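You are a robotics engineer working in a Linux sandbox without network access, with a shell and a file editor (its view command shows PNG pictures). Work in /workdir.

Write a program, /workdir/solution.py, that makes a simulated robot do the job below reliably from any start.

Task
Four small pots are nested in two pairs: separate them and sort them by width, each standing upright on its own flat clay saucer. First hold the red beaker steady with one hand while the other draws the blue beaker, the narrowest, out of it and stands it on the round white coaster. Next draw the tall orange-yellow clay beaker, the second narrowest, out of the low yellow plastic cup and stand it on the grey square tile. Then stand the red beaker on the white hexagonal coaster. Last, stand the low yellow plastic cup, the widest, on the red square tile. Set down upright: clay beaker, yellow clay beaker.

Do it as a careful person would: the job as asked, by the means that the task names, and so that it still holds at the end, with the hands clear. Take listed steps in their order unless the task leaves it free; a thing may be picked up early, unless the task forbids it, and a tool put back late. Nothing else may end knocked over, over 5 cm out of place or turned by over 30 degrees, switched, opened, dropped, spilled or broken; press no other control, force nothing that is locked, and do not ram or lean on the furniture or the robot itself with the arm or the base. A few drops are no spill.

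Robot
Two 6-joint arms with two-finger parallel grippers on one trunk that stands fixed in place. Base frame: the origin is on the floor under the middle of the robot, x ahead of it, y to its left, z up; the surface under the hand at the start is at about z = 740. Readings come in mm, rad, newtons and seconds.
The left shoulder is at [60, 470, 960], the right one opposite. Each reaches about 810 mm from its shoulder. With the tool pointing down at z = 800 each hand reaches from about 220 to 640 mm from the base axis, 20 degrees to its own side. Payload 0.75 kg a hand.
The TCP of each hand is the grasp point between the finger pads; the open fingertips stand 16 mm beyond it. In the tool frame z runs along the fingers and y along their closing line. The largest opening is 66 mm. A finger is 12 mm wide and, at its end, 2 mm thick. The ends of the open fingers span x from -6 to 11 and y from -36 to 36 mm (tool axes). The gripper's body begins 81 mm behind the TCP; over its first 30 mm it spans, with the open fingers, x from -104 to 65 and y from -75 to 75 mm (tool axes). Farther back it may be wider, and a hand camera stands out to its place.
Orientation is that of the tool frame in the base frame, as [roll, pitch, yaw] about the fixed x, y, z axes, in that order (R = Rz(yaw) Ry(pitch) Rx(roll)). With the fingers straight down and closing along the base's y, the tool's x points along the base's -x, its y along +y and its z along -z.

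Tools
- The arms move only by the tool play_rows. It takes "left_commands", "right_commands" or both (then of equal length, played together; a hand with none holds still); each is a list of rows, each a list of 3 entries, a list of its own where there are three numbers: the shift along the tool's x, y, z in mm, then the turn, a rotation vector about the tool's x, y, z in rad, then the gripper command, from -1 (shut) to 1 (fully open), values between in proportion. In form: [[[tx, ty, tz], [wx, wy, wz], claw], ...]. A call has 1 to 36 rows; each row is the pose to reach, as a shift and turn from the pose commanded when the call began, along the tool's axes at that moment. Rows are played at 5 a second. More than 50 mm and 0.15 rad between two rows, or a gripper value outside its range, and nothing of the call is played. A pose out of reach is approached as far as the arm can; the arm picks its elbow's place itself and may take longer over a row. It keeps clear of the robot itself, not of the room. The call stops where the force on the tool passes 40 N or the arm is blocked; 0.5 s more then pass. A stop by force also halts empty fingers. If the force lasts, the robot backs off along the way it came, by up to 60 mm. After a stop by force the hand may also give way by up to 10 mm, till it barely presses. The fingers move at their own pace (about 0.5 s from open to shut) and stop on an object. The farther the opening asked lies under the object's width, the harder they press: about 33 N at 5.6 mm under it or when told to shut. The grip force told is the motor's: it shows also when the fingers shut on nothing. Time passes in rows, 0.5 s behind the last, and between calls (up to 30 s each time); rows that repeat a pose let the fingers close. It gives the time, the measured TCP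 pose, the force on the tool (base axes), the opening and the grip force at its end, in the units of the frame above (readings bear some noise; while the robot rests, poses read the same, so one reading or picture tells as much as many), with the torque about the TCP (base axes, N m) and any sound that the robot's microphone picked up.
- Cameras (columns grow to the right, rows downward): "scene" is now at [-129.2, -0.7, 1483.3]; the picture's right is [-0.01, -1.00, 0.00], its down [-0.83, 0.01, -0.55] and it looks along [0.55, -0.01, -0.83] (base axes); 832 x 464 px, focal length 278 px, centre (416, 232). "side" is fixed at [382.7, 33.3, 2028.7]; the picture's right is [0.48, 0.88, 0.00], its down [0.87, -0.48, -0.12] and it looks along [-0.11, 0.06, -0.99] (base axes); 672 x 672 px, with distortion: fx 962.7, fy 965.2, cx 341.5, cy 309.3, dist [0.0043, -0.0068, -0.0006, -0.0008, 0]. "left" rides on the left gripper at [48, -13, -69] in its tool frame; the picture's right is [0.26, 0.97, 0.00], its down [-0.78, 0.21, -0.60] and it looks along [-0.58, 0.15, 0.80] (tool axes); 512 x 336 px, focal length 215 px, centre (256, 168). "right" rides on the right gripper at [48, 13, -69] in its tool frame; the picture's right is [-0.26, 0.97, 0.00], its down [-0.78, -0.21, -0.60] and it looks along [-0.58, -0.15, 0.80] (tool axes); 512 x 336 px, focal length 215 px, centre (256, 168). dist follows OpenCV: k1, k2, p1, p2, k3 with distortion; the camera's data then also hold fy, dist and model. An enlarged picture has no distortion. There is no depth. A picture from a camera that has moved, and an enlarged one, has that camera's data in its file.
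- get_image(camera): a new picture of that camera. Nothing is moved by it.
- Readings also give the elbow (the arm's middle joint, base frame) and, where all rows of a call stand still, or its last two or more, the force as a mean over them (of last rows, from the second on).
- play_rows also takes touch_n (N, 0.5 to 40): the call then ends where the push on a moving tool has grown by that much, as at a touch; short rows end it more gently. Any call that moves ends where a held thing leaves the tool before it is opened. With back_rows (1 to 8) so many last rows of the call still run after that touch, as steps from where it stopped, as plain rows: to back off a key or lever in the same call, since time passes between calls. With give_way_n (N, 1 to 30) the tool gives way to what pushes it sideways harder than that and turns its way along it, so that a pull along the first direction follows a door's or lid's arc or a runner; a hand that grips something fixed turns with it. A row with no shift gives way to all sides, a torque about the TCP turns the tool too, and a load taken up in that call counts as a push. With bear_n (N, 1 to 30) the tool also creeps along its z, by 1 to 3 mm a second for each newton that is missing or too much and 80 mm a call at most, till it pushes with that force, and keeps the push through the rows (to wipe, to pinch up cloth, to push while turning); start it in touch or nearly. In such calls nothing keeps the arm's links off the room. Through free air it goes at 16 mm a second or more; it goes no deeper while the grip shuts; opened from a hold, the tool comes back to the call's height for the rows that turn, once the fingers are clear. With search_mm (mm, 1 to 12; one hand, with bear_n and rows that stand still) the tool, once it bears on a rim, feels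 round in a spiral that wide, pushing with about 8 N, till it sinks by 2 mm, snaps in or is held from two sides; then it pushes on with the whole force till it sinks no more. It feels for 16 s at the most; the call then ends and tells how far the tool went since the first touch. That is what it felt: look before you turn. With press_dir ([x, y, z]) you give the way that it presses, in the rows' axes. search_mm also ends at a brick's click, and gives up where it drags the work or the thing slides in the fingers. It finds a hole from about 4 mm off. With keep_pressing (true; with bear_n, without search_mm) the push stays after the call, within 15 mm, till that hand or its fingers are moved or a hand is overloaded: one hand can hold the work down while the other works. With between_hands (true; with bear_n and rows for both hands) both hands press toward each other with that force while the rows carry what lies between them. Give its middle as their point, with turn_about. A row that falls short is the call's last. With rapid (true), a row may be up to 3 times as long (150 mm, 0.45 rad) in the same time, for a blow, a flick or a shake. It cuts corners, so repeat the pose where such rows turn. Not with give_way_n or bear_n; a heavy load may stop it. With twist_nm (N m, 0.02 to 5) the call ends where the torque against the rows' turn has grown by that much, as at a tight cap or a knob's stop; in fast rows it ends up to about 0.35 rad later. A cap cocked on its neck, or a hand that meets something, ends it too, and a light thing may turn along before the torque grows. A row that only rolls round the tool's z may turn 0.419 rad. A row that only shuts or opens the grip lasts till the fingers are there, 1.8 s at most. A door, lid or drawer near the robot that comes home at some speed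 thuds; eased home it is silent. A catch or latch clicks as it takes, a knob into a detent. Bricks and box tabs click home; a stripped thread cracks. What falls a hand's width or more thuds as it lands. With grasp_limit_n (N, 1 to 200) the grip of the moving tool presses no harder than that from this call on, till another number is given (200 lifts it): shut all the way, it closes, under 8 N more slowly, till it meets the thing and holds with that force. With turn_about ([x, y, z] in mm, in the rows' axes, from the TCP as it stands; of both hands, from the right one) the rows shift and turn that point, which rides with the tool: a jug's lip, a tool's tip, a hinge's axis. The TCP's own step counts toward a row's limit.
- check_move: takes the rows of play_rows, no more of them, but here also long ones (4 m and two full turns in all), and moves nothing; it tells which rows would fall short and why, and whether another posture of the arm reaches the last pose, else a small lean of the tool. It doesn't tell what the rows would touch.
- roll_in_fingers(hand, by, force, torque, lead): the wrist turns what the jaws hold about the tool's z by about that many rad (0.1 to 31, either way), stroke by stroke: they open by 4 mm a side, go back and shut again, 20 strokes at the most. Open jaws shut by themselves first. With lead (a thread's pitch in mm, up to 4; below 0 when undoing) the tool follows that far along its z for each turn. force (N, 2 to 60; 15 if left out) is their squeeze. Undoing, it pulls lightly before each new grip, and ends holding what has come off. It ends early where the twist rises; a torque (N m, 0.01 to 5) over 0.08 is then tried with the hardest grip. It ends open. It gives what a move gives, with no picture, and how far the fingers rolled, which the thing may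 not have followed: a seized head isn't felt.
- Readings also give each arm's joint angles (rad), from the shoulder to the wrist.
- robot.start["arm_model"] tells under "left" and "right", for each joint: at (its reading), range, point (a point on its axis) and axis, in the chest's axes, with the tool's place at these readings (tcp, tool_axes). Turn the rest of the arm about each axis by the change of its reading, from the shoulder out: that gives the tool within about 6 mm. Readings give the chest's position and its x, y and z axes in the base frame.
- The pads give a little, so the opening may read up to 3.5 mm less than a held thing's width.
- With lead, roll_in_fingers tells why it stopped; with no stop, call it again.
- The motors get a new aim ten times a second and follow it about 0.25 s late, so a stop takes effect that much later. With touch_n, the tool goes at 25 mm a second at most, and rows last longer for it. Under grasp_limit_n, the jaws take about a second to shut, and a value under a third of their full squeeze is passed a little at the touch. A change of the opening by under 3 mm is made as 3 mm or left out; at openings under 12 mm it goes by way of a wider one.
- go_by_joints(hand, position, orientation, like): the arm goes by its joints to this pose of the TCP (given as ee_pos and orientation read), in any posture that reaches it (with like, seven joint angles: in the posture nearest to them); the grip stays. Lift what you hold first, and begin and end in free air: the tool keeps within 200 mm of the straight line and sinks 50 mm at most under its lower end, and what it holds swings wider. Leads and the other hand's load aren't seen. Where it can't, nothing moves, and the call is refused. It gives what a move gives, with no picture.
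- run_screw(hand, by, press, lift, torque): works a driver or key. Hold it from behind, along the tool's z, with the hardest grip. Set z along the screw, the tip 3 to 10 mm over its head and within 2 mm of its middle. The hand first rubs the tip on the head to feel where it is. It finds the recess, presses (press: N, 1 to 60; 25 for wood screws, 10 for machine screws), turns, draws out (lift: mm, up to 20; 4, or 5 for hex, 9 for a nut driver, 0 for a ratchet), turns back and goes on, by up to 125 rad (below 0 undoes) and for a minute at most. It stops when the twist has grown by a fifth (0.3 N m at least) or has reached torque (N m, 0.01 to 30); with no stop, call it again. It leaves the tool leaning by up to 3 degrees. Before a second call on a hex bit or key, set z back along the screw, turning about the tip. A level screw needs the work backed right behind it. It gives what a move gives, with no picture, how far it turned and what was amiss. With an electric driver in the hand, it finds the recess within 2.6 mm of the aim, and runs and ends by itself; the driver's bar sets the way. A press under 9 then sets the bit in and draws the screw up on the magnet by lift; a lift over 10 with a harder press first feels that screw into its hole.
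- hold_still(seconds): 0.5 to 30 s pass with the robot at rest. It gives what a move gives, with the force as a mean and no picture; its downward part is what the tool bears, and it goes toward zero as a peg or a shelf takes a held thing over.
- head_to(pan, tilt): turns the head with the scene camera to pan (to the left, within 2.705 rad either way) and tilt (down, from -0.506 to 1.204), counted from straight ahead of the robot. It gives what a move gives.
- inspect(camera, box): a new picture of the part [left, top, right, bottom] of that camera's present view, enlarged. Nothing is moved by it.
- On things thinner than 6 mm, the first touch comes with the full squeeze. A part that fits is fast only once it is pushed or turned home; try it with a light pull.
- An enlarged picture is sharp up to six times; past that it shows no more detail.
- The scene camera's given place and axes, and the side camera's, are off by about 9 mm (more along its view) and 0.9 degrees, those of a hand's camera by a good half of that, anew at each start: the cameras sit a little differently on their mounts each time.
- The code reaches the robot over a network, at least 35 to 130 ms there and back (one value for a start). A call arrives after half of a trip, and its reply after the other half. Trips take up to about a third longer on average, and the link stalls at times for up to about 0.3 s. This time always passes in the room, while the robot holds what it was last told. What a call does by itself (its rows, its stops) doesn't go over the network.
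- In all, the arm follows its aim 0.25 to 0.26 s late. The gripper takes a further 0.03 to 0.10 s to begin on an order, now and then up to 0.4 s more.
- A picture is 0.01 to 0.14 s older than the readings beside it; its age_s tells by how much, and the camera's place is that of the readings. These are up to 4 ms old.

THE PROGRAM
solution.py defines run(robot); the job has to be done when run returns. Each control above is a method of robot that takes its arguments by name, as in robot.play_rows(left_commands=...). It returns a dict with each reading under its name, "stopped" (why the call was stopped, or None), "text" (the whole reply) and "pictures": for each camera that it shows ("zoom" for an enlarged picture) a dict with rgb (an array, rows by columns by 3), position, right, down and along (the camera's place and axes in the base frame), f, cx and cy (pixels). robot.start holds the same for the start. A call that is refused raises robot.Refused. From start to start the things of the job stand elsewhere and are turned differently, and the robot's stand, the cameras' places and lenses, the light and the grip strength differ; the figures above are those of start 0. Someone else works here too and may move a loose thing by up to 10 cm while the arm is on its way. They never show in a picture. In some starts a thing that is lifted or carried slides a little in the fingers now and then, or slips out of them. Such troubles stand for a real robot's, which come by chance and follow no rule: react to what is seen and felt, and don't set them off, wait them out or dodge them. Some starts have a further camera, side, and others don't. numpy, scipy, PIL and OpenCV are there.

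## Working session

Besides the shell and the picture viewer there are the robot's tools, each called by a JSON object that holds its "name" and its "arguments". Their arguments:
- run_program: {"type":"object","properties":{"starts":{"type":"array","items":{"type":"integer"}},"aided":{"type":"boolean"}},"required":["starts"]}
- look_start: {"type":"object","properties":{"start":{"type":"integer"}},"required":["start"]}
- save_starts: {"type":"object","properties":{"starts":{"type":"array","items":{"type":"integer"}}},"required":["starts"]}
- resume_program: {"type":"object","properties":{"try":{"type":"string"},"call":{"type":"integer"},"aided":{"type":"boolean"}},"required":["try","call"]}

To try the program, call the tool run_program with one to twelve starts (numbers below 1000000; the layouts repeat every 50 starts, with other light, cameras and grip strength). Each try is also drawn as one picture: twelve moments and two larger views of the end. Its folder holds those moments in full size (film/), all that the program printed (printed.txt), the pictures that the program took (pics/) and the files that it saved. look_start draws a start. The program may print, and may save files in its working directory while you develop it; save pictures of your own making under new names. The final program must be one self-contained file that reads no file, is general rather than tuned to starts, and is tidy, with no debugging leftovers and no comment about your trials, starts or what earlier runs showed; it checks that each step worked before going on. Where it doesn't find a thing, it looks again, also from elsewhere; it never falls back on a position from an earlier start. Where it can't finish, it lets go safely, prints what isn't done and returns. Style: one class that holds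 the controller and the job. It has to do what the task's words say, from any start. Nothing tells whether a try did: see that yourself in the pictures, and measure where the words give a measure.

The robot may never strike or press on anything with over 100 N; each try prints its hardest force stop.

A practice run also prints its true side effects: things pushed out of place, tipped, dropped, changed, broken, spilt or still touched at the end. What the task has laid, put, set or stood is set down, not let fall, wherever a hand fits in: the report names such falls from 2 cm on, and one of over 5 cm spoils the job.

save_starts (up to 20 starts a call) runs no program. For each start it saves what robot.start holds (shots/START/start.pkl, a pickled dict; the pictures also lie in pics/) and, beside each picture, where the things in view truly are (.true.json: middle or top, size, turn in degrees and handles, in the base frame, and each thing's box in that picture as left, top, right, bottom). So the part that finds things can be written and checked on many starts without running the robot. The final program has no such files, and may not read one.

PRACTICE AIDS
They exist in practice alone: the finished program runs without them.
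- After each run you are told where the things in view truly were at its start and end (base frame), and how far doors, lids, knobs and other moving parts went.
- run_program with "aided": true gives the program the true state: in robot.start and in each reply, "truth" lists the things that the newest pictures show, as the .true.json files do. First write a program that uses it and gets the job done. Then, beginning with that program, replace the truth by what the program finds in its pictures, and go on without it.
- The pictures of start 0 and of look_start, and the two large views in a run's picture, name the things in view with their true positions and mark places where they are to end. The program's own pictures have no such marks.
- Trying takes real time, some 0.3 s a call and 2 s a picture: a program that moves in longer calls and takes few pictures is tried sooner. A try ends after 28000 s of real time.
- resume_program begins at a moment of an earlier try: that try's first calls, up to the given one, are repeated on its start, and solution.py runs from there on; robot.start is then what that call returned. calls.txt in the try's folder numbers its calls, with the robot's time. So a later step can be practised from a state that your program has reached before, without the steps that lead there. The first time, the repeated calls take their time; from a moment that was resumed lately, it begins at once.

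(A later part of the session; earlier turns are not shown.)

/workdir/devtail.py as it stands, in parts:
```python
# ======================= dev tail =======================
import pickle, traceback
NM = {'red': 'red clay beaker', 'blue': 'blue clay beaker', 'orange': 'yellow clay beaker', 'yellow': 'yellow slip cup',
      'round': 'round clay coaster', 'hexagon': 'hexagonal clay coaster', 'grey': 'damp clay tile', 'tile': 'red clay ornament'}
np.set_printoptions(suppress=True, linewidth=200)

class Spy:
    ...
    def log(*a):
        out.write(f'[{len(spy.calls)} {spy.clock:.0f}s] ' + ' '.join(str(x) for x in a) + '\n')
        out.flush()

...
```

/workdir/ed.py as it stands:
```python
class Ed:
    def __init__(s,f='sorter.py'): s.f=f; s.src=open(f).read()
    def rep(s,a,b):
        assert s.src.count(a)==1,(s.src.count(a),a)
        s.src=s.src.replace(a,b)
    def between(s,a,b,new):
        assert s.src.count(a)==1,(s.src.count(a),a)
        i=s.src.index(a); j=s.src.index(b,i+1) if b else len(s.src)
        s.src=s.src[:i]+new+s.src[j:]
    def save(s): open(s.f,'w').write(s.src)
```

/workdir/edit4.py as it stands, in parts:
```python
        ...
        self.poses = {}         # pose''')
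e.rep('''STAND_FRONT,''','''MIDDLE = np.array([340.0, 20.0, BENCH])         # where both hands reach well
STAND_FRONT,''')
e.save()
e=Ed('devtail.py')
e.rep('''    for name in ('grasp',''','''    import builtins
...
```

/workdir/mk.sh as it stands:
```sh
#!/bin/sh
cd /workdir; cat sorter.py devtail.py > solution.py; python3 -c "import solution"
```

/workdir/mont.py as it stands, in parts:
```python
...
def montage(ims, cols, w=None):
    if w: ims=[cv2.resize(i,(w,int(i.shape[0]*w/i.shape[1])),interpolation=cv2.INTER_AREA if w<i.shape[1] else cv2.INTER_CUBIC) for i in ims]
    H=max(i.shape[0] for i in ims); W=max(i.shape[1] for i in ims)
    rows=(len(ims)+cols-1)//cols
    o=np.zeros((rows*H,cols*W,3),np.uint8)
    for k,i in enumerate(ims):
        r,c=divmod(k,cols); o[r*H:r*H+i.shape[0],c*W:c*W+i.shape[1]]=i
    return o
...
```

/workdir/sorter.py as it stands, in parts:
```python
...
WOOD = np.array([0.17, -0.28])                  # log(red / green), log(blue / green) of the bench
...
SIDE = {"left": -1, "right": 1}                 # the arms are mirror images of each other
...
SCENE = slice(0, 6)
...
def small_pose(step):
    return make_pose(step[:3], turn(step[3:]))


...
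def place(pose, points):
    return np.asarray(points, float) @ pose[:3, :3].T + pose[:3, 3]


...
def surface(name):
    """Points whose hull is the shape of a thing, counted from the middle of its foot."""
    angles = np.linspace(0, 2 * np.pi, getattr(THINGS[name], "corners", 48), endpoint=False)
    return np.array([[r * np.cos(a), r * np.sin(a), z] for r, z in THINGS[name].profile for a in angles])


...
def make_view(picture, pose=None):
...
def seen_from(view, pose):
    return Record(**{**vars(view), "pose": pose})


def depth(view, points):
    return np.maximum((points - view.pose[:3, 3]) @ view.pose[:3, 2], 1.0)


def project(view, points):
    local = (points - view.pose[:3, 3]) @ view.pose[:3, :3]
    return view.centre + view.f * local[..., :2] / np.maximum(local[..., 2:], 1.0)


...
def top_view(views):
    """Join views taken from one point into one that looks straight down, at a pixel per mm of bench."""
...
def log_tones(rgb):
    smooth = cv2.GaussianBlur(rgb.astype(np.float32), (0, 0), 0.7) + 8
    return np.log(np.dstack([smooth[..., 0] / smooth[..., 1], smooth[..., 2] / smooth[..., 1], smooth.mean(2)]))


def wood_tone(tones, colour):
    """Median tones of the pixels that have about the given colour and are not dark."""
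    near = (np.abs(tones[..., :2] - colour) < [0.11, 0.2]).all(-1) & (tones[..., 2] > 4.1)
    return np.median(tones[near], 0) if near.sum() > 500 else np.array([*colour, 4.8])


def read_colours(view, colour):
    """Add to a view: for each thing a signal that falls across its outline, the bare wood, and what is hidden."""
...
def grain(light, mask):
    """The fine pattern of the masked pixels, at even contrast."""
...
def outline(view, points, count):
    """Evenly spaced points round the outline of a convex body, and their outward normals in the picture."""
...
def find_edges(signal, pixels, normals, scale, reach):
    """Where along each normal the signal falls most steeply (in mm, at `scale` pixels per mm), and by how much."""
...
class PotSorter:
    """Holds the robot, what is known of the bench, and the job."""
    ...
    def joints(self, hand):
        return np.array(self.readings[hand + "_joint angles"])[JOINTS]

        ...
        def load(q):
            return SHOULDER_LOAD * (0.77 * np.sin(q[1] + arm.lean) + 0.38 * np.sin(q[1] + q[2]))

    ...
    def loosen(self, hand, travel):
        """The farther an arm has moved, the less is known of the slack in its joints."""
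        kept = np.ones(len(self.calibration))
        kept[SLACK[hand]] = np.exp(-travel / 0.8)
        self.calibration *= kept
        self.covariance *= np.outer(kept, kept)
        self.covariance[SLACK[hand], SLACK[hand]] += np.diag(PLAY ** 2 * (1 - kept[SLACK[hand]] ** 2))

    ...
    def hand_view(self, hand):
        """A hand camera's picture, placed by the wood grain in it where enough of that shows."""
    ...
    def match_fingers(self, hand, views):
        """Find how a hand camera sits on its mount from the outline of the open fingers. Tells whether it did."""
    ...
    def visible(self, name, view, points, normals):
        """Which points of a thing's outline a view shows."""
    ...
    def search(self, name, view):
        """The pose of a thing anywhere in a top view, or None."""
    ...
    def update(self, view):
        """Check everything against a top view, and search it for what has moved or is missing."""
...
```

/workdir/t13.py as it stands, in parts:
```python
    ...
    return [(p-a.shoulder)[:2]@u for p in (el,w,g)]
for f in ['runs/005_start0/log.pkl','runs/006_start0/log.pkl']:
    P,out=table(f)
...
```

{"name": "run_program", "arguments": {"starts": [1,2,3,4,5,6,7,8], "aided": true}}

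```text
start 1: the program ran to its end; ended at 73 s after 36 calls; force stops 0; side effects: none; picture: runs/008_start1/film.png
truly, at the start (base frame, mm): red clay beaker middle [369.0, 190.0, 767.0], turned -90.0 degrees; blue clay beaker middle [370.0, 190.0, 781.0], turned -90.0 degrees; round clay coaster middle [519.0, 280.0, 743.0], turned -113.0 degrees; yellow clay beaker middle [370.0, -10.0, 775.0], turned -90.0 degrees; damp clay tile middle [450.0, -170.0, 743.0], turned -152.0 degrees; hexagonal clay coaster middle [412.0, 82.0, 743.0], turned -76.0 degrees; yellow slip cup middle [370.0, -10.0, 756.0], turned -90.0 degrees; red clay ornament middle [516.0, 30.0, 743.0], turned 48.0 degrees; dry clay vase middle [605.0, 30.0, 780.0], turned -90.0 degrees; wheel speed dial middle [645.0, 330.0, 794.0], turned to 0.0 degrees (shut 0.0, open 120.0); lump of soft clay middle [620.0, -215.0, 766.0]; ware board middle [645.0, 105.0, 744.0], turned -90.0 degrees; damp clay cup middle [690.0, 185.0, 774.0], turned -90.0 degrees; canvas board middle [645.0, -220.0, 746.0], turned -90.0 degrees; damp clay bowl middle [692.0, 100.0, 762.0], turned -90.0 degrees; wheel head middle [750.0, 330.0, 838.0], turned to 0.0 degrees (shut 0.0, open 180.0)
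truly, at the end (base frame, mm): red clay beaker middle [369.0, 190.0, 767.0], turned -90.0 degrees; blue clay beaker middle [370.0, 190.0, 781.0], turned -90.0 degrees; round clay coaster middle [519.0, 280.0, 743.0], turned -113.0 degrees; yellow clay beaker middle [370.0, -10.0, 775.0], turned -90.0 degrees; damp clay tile middle [450.0, -170.0, 743.0], turned -152.0 degrees; hexagonal clay coaster middle [412.0, 82.0, 743.0], turned -76.0 degrees; yellow slip cup middle [370.0, -10.0, 756.0], turned -90.0 degrees; red clay ornament middle [516.0, 30.0, 743.0], turned 48.0 degrees; dry clay vase middle [605.0, 30.0, 780.0], turned -90.0 degrees; ware board middle [645.0, 105.0, 744.0], turned -90.0 degrees; kitchen scale tare button middle [584.0, 485.0, 759.0], slid to -0.0 (shut 0.0, open 2.0); wheel speed dial middle [645.0, 330.0, 794.0], turned to 0.0 degrees (shut 0.0, open 120.0); damp clay cup middle [690.0, 185.0, 774.0], turned -90.0 degrees; damp clay bowl middle [692.0, 100.0, 762.0], turned -90.0 degrees; unpainted clay star middle [698.0, 24.0, 752.0], turned -90.0 degrees; mini pottery wheel middle [720.0, 330.0, 787.0], turned -90.0 degrees
truly, parts that move: wheel speed dial turns from 0 (shut) to 120 (open) degrees: 0 at the start, 0 to 0 on the way, 0 at the end; wheel head turns from 0 (shut) to 180 (open) degrees: 0 at the start, 0 to 0 on the way, 0 at the end; kitchen scale tare button slides from 0 (shut) to 2 (open) mm: -0 at the start, -0 to -0 on the way, -0 at the end
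5, in g
    r = f(*a, **k)
  File "solution.py", line 886, in grasp
    self.confirm(hand, name)
    ~~~~~~~~~~~~^^^^^^^^^^^^
  File "solution.py", line 873, in confirm
    raise Trouble(f"the {POTS[pot].label} is no longer where it was")
<run_path>.Trouble: the red beaker is no longer where it was

start 2: the program ran to its end; ended at 118 s after 74 calls; force stops 0; side effects: finished blue tipped; finished red is still touched; finished blue was dropped, not set down; picture: runs/008_start2/film.png
truly, at the start (base frame, mm): red clay beaker middle [369.0, 90.0, 767.0], turned -90.0 degrees; blue clay beaker middle [370.0, 90.0, 781.0], turned -90.0 degrees; round clay coaster middle [447.0, 228.0, 743.0], turned 39.0 degrees; yellow clay beaker middle [370.0, -110.0, 775.0], turned -90.0 degrees; damp clay tile middle [380.0, -214.0, 743.0], turned 159.0 degrees; hexagonal clay coaster middle [455.0, 36.0, 743.0], turned 69.0 degrees; yellow slip cup middle [370.0, -110.0, 756.0], turned -90.0 degrees; red clay ornament middle [506.0, -105.0, 743.0], turned -171.0 degrees; wheel speed dial middle [645.0, 230.0, 794.0], turned to 0.0 degrees (shut 0.0, open 120.0); dry clay vase middle [605.0, -70.0, 780.0], turned -90.0 degrees; ware board middle [645.0, 5.0, 744.0], turned -90.0 degrees; damp clay cup middle [690.0, 85.0, 774.0], turned -90.0 degrees; damp clay bowl middle [692.0, 0.0, 762.0], turned -90.0 degrees; kitchen scale tare button middle [584.0, 385.0, 759.0], slid to -0.0 (shut 0.0, open 2.0); wheel head middle [750.0, 230.0, 838.0], turned to 0.0 degrees (shut 0.0, open 180.0); mini pottery wheel middle [720.0, 230.0, 787.0], turned -90.0 degrees
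truly, at the end (base frame, mm): red clay beaker middle [370.0, 92.0, 767.0], turned -90.0 degrees; blue clay beaker middle [362.0, 176.0, 761.0], turned -95.0 degrees; round clay coaster middle [447.0, 228.0, 743.0], turned 39.0 degrees; yellow clay beaker middle [370.0, -110.0, 775.0], turned -90.0 degrees; damp clay tile middle [380.0, -214.0, 743.0], turned 159.0 degrees; hexagonal clay coaster middle [455.0, 36.0, 743.0], turned 69.0 degrees; yellow slip cup middle [370.0, -110.0, 756.0], turned -90.0 degrees; red clay ornament middle [506.0, -105.0, 743.0], turned -171.0 degrees; wheel speed dial middle [645.0, 230.0, 794.0], turned to 0.0 degrees (shut 0.0, open 120.0); dry clay vase middle [605.0, -70.0, 780.0], turned -90.0 degrees; ware board middle [645.0, 5.0, 744.0], turned -90.0 degrees; mini pottery wheel middle [720.0, 230.0, 787.0], turned -90.0 degrees; damp clay cup middle [690.0, 85.0, 774.0], turned -90.0 degrees; wheel head middle [750.0, 230.0, 838.0], turned to 0.0 degrees (shut 0.0, open 180.0); damp clay bowl middle [692.0, 0.0, 762.0], turned -90.0 degrees; kitchen scale middle [670.0, 440.0, 749.0], turned -90.0 degrees
truly, parts that move: wheel speed dial turns from 0 (shut) to 120 (open) degrees: 0 at the start, 0 to 0 on the way, 0 at the end; kitchen scale tare button slides from 0 (shut) to 2 (open) mm: -0 at the start, -0 to -0 on the way, -0 at the end; wheel head turns from 0 (shut) to 180 (open) degrees: 0 at the start, 0 to 0 on the way, 0 at the end; top drawer slides from 0 (shut) to 304 (open) mm: 0 at the start, 0 to 0 on the way, 0 at the end
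)
    ~~~~~~~~~^^^^^^^^^^^^^^^^^^
  File "solution.py", line 425, in play
    raise Trouble(f"the {hand} arm was stopped: {self.readings['stopped']}")
<run_path>.Trouble: the left arm was stopped: stopped in row 9 (left hand): the held thing left the tool; the commanded pose is now the measured one

start 3: the program ran to its end; ended at 234 s after 169 calls; force stops 0; side effects: none; picture: runs/008_start3/film.png
truly, at the start (base frame, mm): red clay beaker middle [319.0, 140.0, 767.0], turned -90.0 degrees; blue clay beaker middle [320.0, 139.0, 781.0], turned -90.0 degrees; round clay coaster middle [431.0, 159.0, 743.0], turned -73.0 degrees; yellow clay beaker middle [320.0, -60.0, 775.0], turned -90.0 degrees; damp clay tile middle [438.0, -262.0, 743.0], turned -132.0 degrees; hexagonal clay coaster middle [462.0, 56.0, 743.0], turned -95.0 degrees; yellow slip cup middle [320.0, -60.0, 756.0], turned -90.0 degrees; red clay ornament middle [342.0, 60.0, 743.0], turned 174.0 degrees; dry clay vase middle [555.0, -20.0, 780.0], turned -90.0 degrees; wheel speed dial middle [595.0, 280.0, 794.0], turned to 0.0 degrees (shut 0.0, open 120.0); ware board middle [595.0, 55.0, 744.0], turned -90.0 degrees; damp clay cup middle [640.0, 135.0, 774.0], turned -90.0 degrees; lump of soft clay middle [570.0, -266.0, 766.0]; damp clay bowl middle [642.0, 50.0, 762.0], turned -90.0 degrees; canvas board middle [595.0, -270.0, 746.0], turned -90.0 degrees; wheel head middle [700.0, 280.0, 838.0], turned to 0.0 degrees (shut 0.0, open 180.0)
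truly, at the end (base frame, mm): red clay beaker middle [321.0, 142.0, 767.0], turned -90.0 degrees; blue clay beaker middle [426.0, 158.0, 782.0], turned -90.0 degrees; round clay coaster middle [431.0, 159.0, 743.0], turned -73.0 degrees; yellow clay beaker middle [436.0, -263.0, 778.0], turned -101.0 degrees; damp clay tile middle [438.0, -262.0, 743.0], turned -132.0 degrees; hexagonal clay coaster middle [462.0, 56.0, 743.0], turned -95.0 degrees; yellow slip cup middle [319.0, -61.0, 756.0], turned -90.0 degrees; red clay ornament middle [342.0, 60.0, 743.0], turned 174.0 degrees; dry clay vase middle [555.0, -20.0, 780.0], turned -90.0 degrees; ware board middle [595.0, 55.0, 744.0], turned -90.0 degrees; wheel speed dial middle [595.0, 280.0, 794.0], turned to 0.0 degrees (shut 0.0, open 120.0); damp clay cup middle [640.0, 135.0, 774.0], turned -90.0 degrees; damp clay bowl middle [642.0, 50.0, 762.0], turned -90.0 degrees; unpainted clay star middle [648.0, -26.0, 752.0], turned -90.0 degrees; lump of soft clay middle [570.0, -266.0, 766.0]; top drawer middle [451.0, 360.0, 507.0], slid to 0.0 (shut 0.0, open 304.0)
truly, parts that move: wheel speed dial turns from 0 (shut) to 120 (open) degrees: 0 at the start, 0 to 0 on the way, 0 at the end; wheel head turns from 0 (shut) to 180 (open) degrees: 0 at the start, 0 to 0 on the way, 0 at the end; kitchen scale tare button slides from 0 (shut) to 2 (open) mm: -0 at the start, -0 to -0 on the way, -0 at the end; top drawer slides from 0 (shut) to 304 (open) mm: 0 at the start, 0 to 0 on the way, 0 at the end
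5, in g
    r = f(*a, **k)
  File "solution.py", line 886, in grasp
    self.confirm(hand, name)
    ~~~~~~~~~~~~^^^^^^^^^^^^
  File "solution.py", line 873, in confirm
    raise Trouble(f"the {POTS[pot].label} is no longer where it was")
<run_path>.Trouble: the red beaker is no longer where it was

start 4: the program ran to its end; ended at 109 s after 66 calls; force stops 1, the hardest at 40 N; side effects: finished red is still touched; picture: runs/008_start4/film.png
truly, at the start (base frame, mm): red clay beaker middle [269.0, 140.0, 767.0], turned -90.0 degrees; blue clay beaker middle [270.0, 140.0, 781.0], turned -90.0 degrees; round clay coaster middle [421.0, 276.0, 743.0], turned 11.0 degrees; yellow clay beaker middle [270.0, -60.0, 775.0], turned -90.0 degrees; damp clay tile middle [369.0, -212.0, 743.0], turned -172.0 degrees; hexagonal clay coaster middle [398.0, 96.0, 743.0], turned -82.0 degrees; yellow slip cup middle [270.0, -60.0, 756.0], turned -90.0 degrees; red clay ornament middle [345.0, -27.0, 743.0], turned 94.0 degrees; dry clay vase middle [505.0, -20.0, 780.0], turned -90.0 degrees; wheel speed dial middle [545.0, 280.0, 794.0], turned to 0.0 degrees (shut 0.0, open 120.0); lump of soft clay middle [520.0, -265.0, 766.0]; damp clay cup middle [590.0, 135.0, 774.0], turned -90.0 degrees; ware board middle [545.0, 55.0, 744.0], turned -90.0 degrees; unpainted clay star middle [598.0, -26.0, 752.0], turned -90.0 degrees; damp clay bowl middle [592.0, 50.0, 762.0], turned -90.0 degrees; canvas board middle [545.0, -270.0, 746.0], turned -90.0 degrees
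truly, at the end (base frame, mm): red clay beaker middle [275.0, 137.0, 767.0], turned -91.0 degrees; blue clay beaker middle [276.0, 136.0, 781.0], turned -90.0 degrees; round clay coaster middle [421.0, 276.0, 743.0], turned 11.0 degrees; yellow clay beaker middle [270.0, -60.0, 775.0], turned -90.0 degrees; damp clay tile middle [369.0, -212.0, 743.0], turned -172.0 degrees; hexagonal clay coaster middle [398.0, 96.0, 743.0], turned -82.0 degrees; yellow slip cup middle [270.0, -60.0, 756.0], turned -90.0 degrees; red clay ornament middle [345.0, -27.0, 743.0], turned 94.0 degrees; dry clay vase middle [505.0, -20.0, 780.0], turned -90.0 degrees; ware board middle [545.0, 55.0, 744.0], turned -90.0 degrees; wheel speed dial middle [545.0, 280.0, 794.0], turned to 0.0 degrees (shut 0.0, open 120.0); damp clay cup middle [590.0, 135.0, 774.0], turned -90.0 degrees; damp clay bowl middle [592.0, 50.0, 762.0], turned -90.0 degrees; unpainted clay star middle [598.0, -26.0, 752.0], turned -90.0 degrees; mini pottery wheel middle [620.0, 280.0, 787.0], turned -90.0 degrees; wheel head middle [650.0, 280.0, 838.0], turned to 0.0 degrees (shut 0.0, open 180.0)
truly, parts that move: wheel speed dial turns from 0 (shut) to 120 (open) degrees: 0 at the start, 0 to 0 on the way, 0 at the end; wheel head turns from 0 (shut) to 180 (open) degrees: 0 at the start, 0 to 0 on the way, 0 at the end; kitchen scale tare button slides from 0 (shut) to 2 (open) mm: -0 at the start, -0 to -0 on the way, -0 at the end
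se Trouble(f"the {hand} arm was stopped: {self.readings['stopped']}")
<run_path>.Trouble: the left arm was stopped: stopped in row 3 (left hand): the force on the tool passed its limit at 40 N (the readings are from after the stop) (hand on the other arm); the commanded pose is now the measured one

start 5: the program ran to its end; ended at 298 s after 224 calls; force stops 1, the hardest at 40 N; side effects: finished red is still touched; picture: runs/008_start5/film.png
truly, at the start (base frame, mm): red clay beaker middle [319.0, 190.0, 767.0], turned -90.0 degrees; blue clay beaker middle [320.0, 189.0, 781.0], turned -90.0 degrees; round clay coaster middle [444.0, 300.0, 743.0], turned 90.0 degrees; yellow clay beaker middle [320.0, -10.0, 775.0], turned -90.0 degrees; damp clay tile middle [278.0, -112.0, 743.0], turned -52.0 degrees; hexagonal clay coaster middle [434.0, 141.0, 743.0], turned -164.0 degrees; yellow slip cup middle [320.0, -10.0, 756.0], turned -90.0 degrees; red clay ornament middle [333.0, 90.0, 743.0], turned -139.0 degrees; dry clay vase middle [555.0, 30.0, 780.0], turned -90.0 degrees; lump of soft clay middle [570.0, -216.0, 766.0]; wheel speed dial middle [595.0, 330.0, 794.0], turned to 0.0 degrees (shut 0.0, open 120.0); kitchen scale tare button middle [534.0, 485.0, 759.0], slid to -0.0 (shut 0.0, open 2.0); canvas board middle [595.0, -220.0, 746.0], turned -90.0 degrees; ware board middle [595.0, 105.0, 744.0], turned -90.0 degrees; unpainted clay star middle [648.0, 24.0, 752.0], turned -90.0 degrees; wheel head middle [700.0, 330.0, 838.0], turned to 0.0 degrees (shut 0.0, open 180.0)
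truly, at the end (base frame, mm): red clay beaker middle [454.0, 289.0, 846.0], turned -112.0 degrees; blue clay beaker middle [447.0, 297.0, 785.0], turned -48.0 degrees; round clay coaster middle [444.0, 300.0, 743.0], turned 90.0 degrees; yellow clay beaker middle [279.0, -111.0, 778.0], turned -101.0 degrees; damp clay tile middle [278.0, -112.0, 743.0], turned -52.0 degrees; hexagonal clay coaster middle [434.0, 141.0, 743.0], turned -164.0 degrees; yellow slip cup middle [320.0, -10.0, 756.0], turned -90.0 degrees; red clay ornament middle [333.0, 90.0, 743.0], turned -139.0 degrees; wheel speed dial middle [595.0, 330.0, 794.0], turned to 0.0 degrees (shut 0.0, open 120.0); damp clay cup middle [640.0, 185.0, 774.0], turned -90.0 degrees; mini pottery wheel middle [670.0, 330.0, 787.0], turned -90.0 degrees; wheel head middle [700.0, 330.0, 838.0], turned to 0.0 degrees (shut 0.0, open 180.0); ware board middle [595.0, 105.0, 744.0], turned -90.0 degrees; damp clay bowl middle [642.0, 100.0, 762.0], turned -90.0 degrees; dry clay vase middle [555.0, 30.0, 780.0], turned -90.0 degrees; kitchen scale middle [620.0, 540.0, 749.0], turned -90.0 degrees
truly, parts that move: wheel speed dial turns from 0 (shut) to 120 (open) degrees: 0 at the start, 0 to 0 on the way, 0 at the end; kitchen scale tare button slides from 0 (shut) to 2 (open) mm: -0 at the start, -0 to -0 on the way, -0 at the end; wheel head turns from 0 (shut) to 180 (open) degrees: 0 at the start, 0 to 0 on the way, 0 at the end; top drawer slides from 0 (shut) to 304 (open) mm: 0 at the start, 0 to 0 on the way, 0 at the end
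ne 425, in play
    raise Trouble(f"the {hand} arm was stopped: {self.readings['stopped']}")
<run_path>.Trouble: the left arm was stopped: stopped in row 18 (left hand): the force on the tool passed its limit at 40 N (the readings are from after the stop); the commanded pose is now the measured one

start 6: the program ran to its end; ended at 238 s after 167 calls; force stops 0; side effects: none; picture: runs/008_start6/film.png
truly, at the start (base frame, mm): red clay beaker middle [369.0, 190.0, 767.0], turned -90.0 degrees; blue clay beaker middle [370.0, 189.0, 781.0], turned -90.0 degrees; round clay coaster middle [402.0, 291.0, 743.0], turned -76.0 degrees; yellow clay beaker middle [370.0, -10.0, 775.0], turned -90.0 degrees; damp clay tile middle [353.0, -94.0, 743.0], turned -86.0 degrees; hexagonal clay coaster middle [517.0, 160.0, 743.0], turned -90.0 degrees; yellow slip cup middle [370.0, -10.0, 756.0], turned -90.0 degrees; red clay ornament middle [387.0, 109.0, 743.0], turned -98.0 degrees; wheel speed dial middle [645.0, 330.0, 794.0], turned to 0.0 degrees (shut 0.0, open 120.0); kitchen scale tare button middle [584.0, 485.0, 759.0], slid to -0.0 (shut 0.0, open 2.0); dry clay vase middle [605.0, 30.0, 780.0], turned -90.0 degrees; wheel head middle [750.0, 330.0, 838.0], turned to 0.0 degrees (shut 0.0, open 180.0); lump of soft clay middle [620.0, -216.0, 766.0]; mini pottery wheel middle [720.0, 330.0, 787.0], turned -90.0 degrees; ware board middle [645.0, 105.0, 744.0], turned -90.0 degrees; kitchen scale middle [670.0, 540.0, 749.0], turned -90.0 degrees
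truly, at the end (base frame, mm): red clay beaker middle [427.0, 179.0, 767.0], turned -91.0 degrees; blue clay beaker middle [401.0, 290.0, 782.0], turned -86.0 degrees; round clay coaster middle [402.0, 291.0, 743.0], turned -76.0 degrees; yellow clay beaker middle [353.0, -94.0, 778.0], turned -100.0 degrees; damp clay tile middle [353.0, -94.0, 743.0], turned -86.0 degrees; hexagonal clay coaster middle [517.0, 160.0, 743.0], turned -90.0 degrees; yellow slip cup middle [370.0, -10.0, 756.0], turned -90.0 degrees; red clay ornament middle [387.0, 109.0, 743.0], turned -98.0 degrees; dry clay vase middle [605.0, 30.0, 780.0], turned -90.0 degrees; ware board middle [645.0, 105.0, 744.0], turned -90.0 degrees; wheel speed dial middle [645.0, 330.0, 794.0], turned to 0.0 degrees (shut 0.0, open 120.0); damp clay cup middle [690.0, 185.0, 774.0], turned -90.0 degrees; damp clay bowl middle [692.0, 100.0, 762.0], turned -90.0 degrees; kitchen scale tare button middle [584.0, 485.0, 759.0], slid to -0.0 (shut 0.0, open 2.0); unpainted clay star middle [698.0, 24.0, 752.0], turned -90.0 degrees; mini pottery wheel middle [720.0, 330.0, 787.0], turned -90.0 degrees
truly, parts that move: wheel speed dial turns from 0 (shut) to 120 (open) degrees: 0 at the start, 0 to 0 on the way, 0 at the end; kitchen scale tare button slides from 0 (shut) to 2 (open) mm: -0 at the start, -0 to -0 on the way, -0 at the end; wheel head turns from 0 (shut) to 180 (open) degrees: 0 at the start, 0 to 0 on the way, 0 at the end; top drawer slides from 0 (shut) to 304 (open) mm: 0 at the start, 0 to 0 on the way, 0 at the end
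5, in g
    r = f(*a, **k)
  File "solution.py", line 886, in grasp
    self.confirm(hand, name)
    ~~~~~~~~~~~~^^^^^^^^^^^^
  File "solution.py", line 873, in confirm
    raise Trouble(f"the {POTS[pot].label} is no longer where it was")
<run_path>.Trouble: the red beaker is no longer where it was

start 7: the program ran to its end; ended at 324 s after 236 calls; force stops 0; side effects: none; picture: runs/008_start7/film.png
truly, at the start (base frame, mm): red clay beaker middle [369.0, 90.0, 767.0], turned -90.0 degrees; blue clay beaker middle [370.0, 89.0, 781.0], turned -90.0 degrees; round clay coaster middle [517.0, 265.0, 743.0], turned -158.0 degrees; yellow clay beaker middle [370.0, -110.0, 775.0], turned -90.0 degrees; damp clay tile middle [542.0, -158.0, 743.0], turned -168.0 degrees; hexagonal clay coaster middle [377.0, -16.0, 743.0], turned 175.0 degrees; yellow slip cup middle [370.0, -110.0, 756.0], turned -90.0 degrees; red clay ornament middle [479.0, 60.0, 743.0], turned -78.0 degrees; wheel speed dial middle [645.0, 230.0, 794.0], turned to 0.0 degrees (shut 0.0, open 120.0); kitchen scale tare button middle [584.0, 385.0, 759.0], slid to -0.0 (shut 0.0, open 2.0); damp clay cup middle [690.0, 85.0, 774.0], turned -90.0 degrees; wheel head middle [750.0, 230.0, 838.0], turned to 0.0 degrees (shut 0.0, open 180.0); dry clay vase middle [605.0, -70.0, 780.0], turned -90.0 degrees; mini pottery wheel middle [720.0, 230.0, 787.0], turned -90.0 degrees; ware board middle [645.0, 5.0, 744.0], turned -90.0 degrees; damp clay bowl middle [692.0, 0.0, 762.0], turned -90.0 degrees
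truly, at the end (base frame, mm): red clay beaker middle [376.0, -17.0, 773.0], turned -91.0 degrees; blue clay beaker middle [518.0, 265.0, 782.0], turned -79.0 degrees; round clay coaster middle [517.0, 265.0, 743.0], turned -157.0 degrees; yellow clay beaker middle [538.0, -159.0, 778.0], turned -90.0 degrees; damp clay tile middle [542.0, -158.0, 743.0], turned -168.0 degrees; hexagonal clay coaster middle [377.0, -16.0, 743.0], turned 175.0 degrees; yellow slip cup middle [478.0, 58.0, 763.0], turned -107.0 degrees; red clay ornament middle [479.0, 60.0, 743.0], turned -78.0 degrees; kitchen scale tare button middle [584.0, 385.0, 759.0], slid to -0.0 (shut 0.0, open 2.0); lump of soft clay middle [620.0, -316.0, 766.0]; kitchen scale middle [670.0, 440.0, 749.0], turned -90.0 degrees; wheel speed dial middle [645.0, 230.0, 794.0], turned to 0.0 degrees (shut 0.0, open 120.0); canvas board middle [645.0, -320.0, 746.0], turned -90.0 degrees
truly, parts that move: wheel speed dial turns from 0 (shut) to 120 (open) degrees: 0 at the start, 0 to 0 on the way, 0 at the end; kitchen scale tare button slides from 0 (shut) to 2 (open) mm: -0 at the start, -0 to -0 on the way, -0 at the end; wheel head turns from 0 (shut) to 180 (open) degrees: 0 at the start, 0 to 0 on the way, 0 at the end; top drawer slides from 0 (shut) to 304 (open) mm: 0 at the start, 0 to 0 on the way, 0 at the end

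start 8: the program ran to its end; ended at 315 s after 239 calls; force stops 0; side effects: none; picture: runs/008_start8/film.png
truly, at the start (base frame, mm): red clay beaker middle [369.0, 190.0, 767.0], turned -90.0 degrees; blue clay beaker middle [370.0, 190.0, 781.0], turned -90.0 degrees; round clay coaster middle [478.0, 382.0, 743.0], turned -108.0 degrees; yellow clay beaker middle [370.0, -10.0, 775.0], turned -90.0 degrees; damp clay tile middle [423.0, -192.0, 743.0], turned 69.0 degrees; hexagonal clay coaster middle [476.0, 284.0, 743.0], turned 172.0 degrees; yellow slip cup middle [370.0, -10.0, 756.0], turned -90.0 degrees; red clay ornament middle [431.0, 74.0, 743.0], turned 21.0 degrees; dry clay vase middle [605.0, 30.0, 780.0], turned -90.0 degrees; lump of soft clay middle [620.0, -215.0, 766.0]; wheel speed dial middle [645.0, 330.0, 794.0], turned to 0.0 degrees (shut 0.0, open 120.0); canvas board middle [645.0, -220.0, 746.0], turned -90.0 degrees; ware board middle [645.0, 105.0, 744.0], turned -90.0 degrees; unpainted clay star middle [698.0, 24.0, 752.0], turned -90.0 degrees; kitchen scale tare button middle [584.0, 485.0, 759.0], slid to -0.0 (shut 0.0, open 2.0); damp clay bowl middle [692.0, 100.0, 762.0], turned -90.0 degrees
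truly, at the end (base frame, mm): red clay beaker middle [473.0, 283.0, 773.0], turned -60.0 degrees; blue clay beaker middle [479.0, 381.0, 782.0], turned -21.0 degrees; round clay coaster middle [478.0, 382.0, 743.0], turned -108.0 degrees; yellow clay beaker middle [424.0, -190.0, 778.0], turned -110.0 degrees; damp clay tile middle [423.0, -192.0, 743.0], turned 70.0 degrees; hexagonal clay coaster middle [476.0, 284.0, 743.0], turned 172.0 degrees; yellow slip cup middle [435.0, 72.0, 763.0], turned -80.0 degrees; red clay ornament middle [431.0, 74.0, 743.0], turned 21.0 degrees; kitchen scale tare button middle [584.0, 485.0, 759.0], slid to -0.0 (shut 0.0, open 2.0); wheel speed dial middle [645.0, 330.0, 794.0], turned to 0.0 degrees (shut 0.0, open 120.0); sanding sponge middle [643.0, -577.0, 753.0]; kitchen scale middle [670.0, 540.0, 749.0], turned -90.0 degrees; lump of soft clay middle [620.0, -215.0, 766.0]
truly, parts that move: wheel speed dial turns from 0 (shut) to 120 (open) degrees: 0 at the start, 0 to 0 on the way, 0 at the end; kitchen scale tare button slides from 0 (shut) to 2 (open) mm: -0 at the start, -0 to -0 on the way, -0 at the end; wheel head turns from 0 (shut) to 180 (open) degrees: 0 at the start, 0 to 0 on the way, 0 at the end; top drawer slides from 0 (shut) to 304 (open) mm: 0 at the start, 0 to 0 on the way, 0 at the end
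```

```bash
cd /workdir && sed -i "s/e.rep('''STAND_FRONT,''','''MIDDLE/e.rep('''STAND_FRONT, STAND_TOP =''','''MIDDLE/; s/^STAND_FRONT,''')/STAND_FRONT, STAND_TOP =''')/" edit4.py && python3 edit4.py && ./mk.sh; cat > summ.py <<'E'
import sys,glob,re,pickle,numpy as np
exec(open('devtail.py').read().split('np.set_print')[0].split('traceback\n')[1])
G={'blue':'round','orange':'grey','red':'hexagon','yellow':'tile'}
for d in sorted(glob.glob(f'runs/{sys.argv[1]}_*'),key=lambda d:int(d.split('start')[1])):
    L=open(d+'/log.txt').read().split('\n'); st,calls=pickle.load(open(d+'/log.pkl','rb'))
    T={}; ev=[]
    for k,(n,kw,r) in enumerate([('',{},st)]+calls):
        if isinstance(r,str): ev.append(f'{k}:REFUSED {r[:60]}'); continue
        if r.get('stopped'): ev.append(f"{k}:STOP {r['stopped'][:70]}")
        for t in r.get('truth') or []:
            for a,b in NM.items():
                if b==t['name']:
                    if a in T and (a not in G or min(last[h+'_width'] for h in ('left','right'))>64) and np.linalg.norm(np.subtract(t['centre'],T[a]['centre']))>6: ev.append(f"{k}:{a} moved {np.subtract(t['centre'],T[a]['centre']).round()}")
                    if a in G and t.get('tilt',0)>8 and abs(T.get(a,{}).get('tilt',0)-t['tilt'])>5: ev.append(f"{k}:{a} tilt {t['tilt']}")
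                    T[a]=t
        if 'left_width' in r: last=r
    res=[f"{np.linalg.norm(np.subtract(T[a]['centre'],T[b]['centre'])[:2]):.0f}"+(f"(t{T[a]['tilt']})" if T[a].get('tilt',0)>3 else '') for a,b in G.items()] if T else ''
    sup=[float(m.group(1)) for l in L for m in [re.search(r'shown (?:0\.[2-9]|[1-9]\.)\d+ sup ([\d.]+)',l)] if m and 'False' not in l]
    print(d[5:],len(calls),'off',*res,'nomatch',sum('view' in l and 'False' in l for l in L),'sup',np.sort(sup)[:2],'settle6',sum(bool(re.search(r'settle \w+ 6',l)) for l in L))
    for l in L:
        if 'PRINT' in l: ev.append(l[:120])
    for x in ev: print('     ',x)
E
python3 summ.py 008; for s in 1 3 6; do grep 'track red False' -B2 runs/008_start$s/log.txt | cut -c1-140; done; grep -v '^      \|view' runs/008_start2/log.txt | grep -A5 LIFT | cut -c1-140;  grep -v '^      \|view\|track' runs/008_start4/log.txt | grep -A14 PLAN | cut -c1-140 | sed -n '1p;10,15p'; grep -v '^      \|view' runs/008_start5/log.txt | grep -A6 'LIFT left red\|PLAN red' | cut -c1-140 | sed -n '1p;9,16p'
```

```text
008_start1 36 off 174 179 116 151 nomatch 1 sup [1.] settle6 0
008_start2 74 off 100(t88) 104 102 136 nomatch 3 sup [0.63 0.75] settle6 0
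      74:STOP stopped in row 9 (left hand): the held thing left the tool; the comman
      74:blue tilt 88
008_start3 169 off 5 2 165 123 nomatch 4 sup [0.65 0.68] settle6 1
008_start4 66 off 202 181 130 82 nomatch 2 sup [0.59 0.72] settle6 0
      66:STOP stopped in row 3 (left hand): the force on the tool passed its limit a
008_start5 224 off 4(t10) 1 149(t9) 101 nomatch 6 sup [0.67 0.67] settle6 1
      224:STOP stopped in row 18 (left hand): the force on the tool passed its limit 
      224:red tilt 9
      224:blue tilt 10
008_start6 167 off 1 0 92 120 nomatch 1 sup [0.64 0.65] settle6 2
      164:red moved [ 57. -13.   0.]
008_start7 236 off 1 4 1 2 nomatch 7 sup [0.67 0.7 ] settle6 1
008_start8 239 off 1 2 3 4 nomatch 0 sup [0.62 0.65] settle6 0
[34 72s]   move right [332. 149. 811.] off [ 0.5  0.9 -0.8] 0.6 F [-1.9, -2.6, 0.7]
[35 72s]   view right False [0. 0. 0.]
[36 72s]   track red False shown 1.08 sup 0.35 err [ 1.5  0.2 -0.5] tilt 0.0/0
[167 234s]   move left [331. 138. 780.] off [0.7 0.2 0.9] 0.3 F [0.1, -1.8, -0.2]
[168 234s]   view left True [ 0.3  1.3 -1.8]
[169 234s]   track red False shown 0.99 sup 0.55 err [ 8.4 -2.3 -0.5] tilt 0.0/0
[165 237s]   settle left 1 off(tool) [-0.3 -0.7 -0.3]
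[166 237s]   view left True [0.2 0.5 0.4]
[167 237s]   track red False shown 1.59 sup 0.05 err [-54.5   1.8  -0.5] tilt 0.0/0
[68 111s] LIFT left blue
[70 111s]   load blue shown 0.14 sup 0.92 err [2.2 0.3 0.7] tilt 0.2/0 in hand [50.8 -0.5 45.7] foot z 747.2
[71 115s]   move left [373.  94. 875.] off [-0.5  1.  -3.9] 0.4 F [-4.1, 1.5, -3.4]
[73 115s]   load blue shown 0.62 sup 1.00 err [ 3.   0.3 -1.6] tilt 1.5/0 in hand [52.2 -0.9 47.5] foot z 799.9
[73 115s] SET_DOWN left
[74 118s] Traceback (most recent call last):
[30 58s] PLAN blue 12.2 left h-100 t50 c2.0 > left h-50 t50 c4.1 right h110 t58 c2.7
[48 86s]   fingers right 0 54.7 28.9
[49 87s]   move right [270. 133. 774.] off [-0.7  0.9  3.6] 0.3 F [1.5, 2.7, 0.9]
[49 87s] GRASP blue
[50 93s]   move left [277. 185. 900.] off [-0.6  0.9  0.3] 0.5 F [-7.6, 1.3, -1.1]
[53 95s]   move left [277. 186. 853.] off [0.9 0.  0.5] 0.4 F [-2.1, 2.6, -0.2]
[55 98s]   settle left 2 off(tool) [-0.2  0.2 -0. ]
[151 215s] PLAN red 3.4 left h-10 t10 c1.4 > left h-20 t10 c1.5 
[171 240s] LIFT left red
[173 240s]   load red shown 0.97 sup 0.89 err [-4.2  2.1 -2.6] tilt 0.7/0 in hand [ 8.8  1.  42.5] foot z 737.9
[174 242s]   move left [318. 192. 803.] off [-0.7  0.2 -2.9] 0.7 F [4.7, -5.1, -3.9]
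[176 242s]   load red shown 1.12 sup 0.87 err [-3.3  4.1 -4.1] tilt 0.6/0 in hand [ 8.3  0.6 42.7] foot z 755.4
[176 242s] SET_DOWN left
[177 246s]   move left [427. 143. 813.] off [-2.1  0.5  4. ] 0.4 F [-6.2, 5.9, -2.1]
[179 246s]   load red shown 1.09 sup 0.90 err [-4.6  2.6 -3.2] tilt 1.1/1 in hand [ 5.3  1.4 40.4] foot z 777.3
--
```

```bash
cd /workdir && grep -v '^      \|view' runs/008_start5/log.txt | grep -A40 '\[179 ' | grep 'move\|hexagon\|PLAN\|LET\|SURV' | cut -c1-130 | head -14; grep 'hexagon \[\|round \[' runs/008_start5/log.txt | tail -4; grep -v '^      \|view\|track' runs/008_start4/log.txt | grep -B3 Traceback | cut -c1-140; cat > replay.py <<'E'
"""offline replay of a run with the current sorter.py; stops at call `upto` or when the calls diverge"""
import pickle,sys; import sorter; from sorter import *; from mont import *
np.set_printoptions(suppress=True,linewidth=200,precision=2)
class End(BaseException): pass
class Fake:
    class Refused(Exception): pass
    def __init__(s,d,upto): s.start,s.calls=pickle.load(open(f'runs/{d}/log.pkl','rb')); s.k=0; s.upto=upto
    def __getattr__(s,name):
        def call(**kw):
            if s.k>=min(s.upto,len(s.calls)) or s.calls[s.k][0]!=name: raise End()
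            s.k+=1; return s.calls[s.k-1][2]
        return call
def state(d,upto):
    """calibrated controller at a call, made by feeding all hand pictures in order (independent of job logic)"""
    rb=Fake(d,upto); P=PotSorter(rb); V={h:[] for h in SIDE}; Z=[]; done=set(); P.views=[]
    for k,(n,kw,r) in enumerate(rb.calls[:upto]):
        if isinstance(r,str): continue
        if 'left_ee_pos' in r:
            b={h:P.joints(h) for h in SIDE}; P.readings=r
            for h in SIDE: P.loosen(h,np.linalg.norm(P.joints(h)-b[h]))
        elif n=='get_image' and kw['camera']=='scene': P.scene=make_view(r['pictures']['scene'])
        elif n=='inspect':
            z=make_view(r['pictures']['zoom']); z=seen_from(z,z.pose@small_pose(P.calibration[SCENE]))
            if z.f<1500:
                Z.append(z)
                if len(Z)%4==0:
                    v=top_view(Z[-4:]); P.wood['scene']=wood_tone(log_tones(v.rgb),P.wood['scene'])[:2]; P.bench=read_colours(v,P.wood['scene'])
                    if P.map is None: P.map=P.bench; P.map.grain=grain(v.light,v.wood)
                    else: P.update(P.bench)
            else: P.views.append(read_colours(z,P.wood['scene']))
        elif n=='get_image':
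            h=kw['camera']; rb.k=k; v=P.hand_view(h); V[h].append(v); P.views.append(v)
            if len(V[h])==1: P.wood[h]=wood_tone(log_tones(v.rgb),WOOD)[:2]
            if h not in done and sum(w.matched for w in V[h])>=4 and P.match_fingers(h,V[h]): done.add(h)
    return P
def draw(P,name,pose,v,reach=2.):
    im=np.ascontiguousarray(np.clip(v.rgb*1.3,0,255).astype(np.uint8)); pts,nr=outline(v,place(pose,surface(name)),96); cl=P.visible(name,v,pts,nr)
    px,sc=project(v,pts),v.f/depth(v,pts); off,fall=find_edges(v.signal[name],px,nr,sc,reach)
    for p,c,o,f in zip(px,cl,off,fall):
        if np.abs(p).max()<3000: cv2.circle(im,tuple(p.round().astype(int)),2,(90,90,90) if not c else (0,255,0) if f>.25 and abs(o)<1.5 else (255,0,255),-1)
    return im
E
cat > t14.py <<'E'
from replay import *
ims=[]
for d,k in (('008_start1',36),('008_start3',169)):
    P=state(d,k); a,b=P.views[-2:]
    ims+=[draw(P,'red',P.poses['red'],a),np.dstack([np.uint8(a.signal['red']*255),np.uint8(a.wood*120),np.uint8(a.hidden*160)]),draw(P,'red',P.poses['red'],b)[64:400,160:672]]
save('v/a.png',montage(ims,3,480))
E
python3 t14.py
```

```text
[179 246s]   track hexagon True shown 1.27 sup 0.91 err [-7.2  2.8  0.5] tilt 0.0/0
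[180 248s]   move left [424. 144. 796.] off [ 3.3 -2.8 -0.6] 0.3 F [6.2, -5.3, -1.5]
[183 250s]   track hexagon True shown 1.18 sup 0.73 err [-7.6  2.8  0.5] tilt 0.0/0
[184 251s]   move left [421. 145. 790.] off [-1.8  0.1  0.3] 0.2 F [9.4, -10.2, -2.2]
[188 254s]   track hexagon True shown 1.03 sup 0.72 err [-7.9  2.7  0.5] tilt 0.0/0
[189 256s]   move left [420. 145. 783.] off [-1.1  0.9  0.4] 0.4 F [2.4, -3.7, -1.3]
[191 256s] LET_GO left
[193 261s]   move left [408. 153. 843.] off [-1.4 -1.8 -3.9] 0.4 F [5.0, -5.1, -0.9]
[193 261s] SURVEY
[194 265s]   move left [333. 429. 997.] off [2.1 0.5 1. ] 0.7 F [5.9, -2.5, 0.2]
[198 265s] PLAN red 3.5 left h-0 t10 c1.7 > left h-10 t10 c1.2 
[199 271s]   move left [420. 147. 900.] off [-1.6  1.6  0.7] 0.7 F [-10.1, 10.1, -3.4]
[202 274s]   move left [419. 147. 840.] off [ 1.  -0.8 -2. ] 0.1 F [-6.1, 7.1, -2.5]
[206 278s]   move left [405. 147. 780.] off [1.1 0.3 1.1] 0.1 F [-0.8, -0.1, -0.9]
      round [436. 302. 740.] err [-8.2  2.2  0.5] tilt 0.0/0 
      hexagon [427. 144. 740.] err [-7.2  3.   0.5] tilt 0.0/0 
      round [436. 302. 740.] err [-7.5  2.2  0.5] tilt 0.0/0 
      hexagon [433. 299. 740.] err [ -1.1 158.3   0.5] tilt 0.0/0
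[59 102s]   move left [272. 164. 815.] off [ 1.  -0.8 -0.5] 0.5 F [2.5, -3.6, -1.4]
[61 104s]   settle left 2 off(tool) [ 0.7 -0.1  0.8]
[64 106s]   move left [268. 141. 815.] off [7.7 7.5 0.8] 1.9 F [-1.1, 14.2, 8.3]
[66 109s] Traceback (most recent call last):
```

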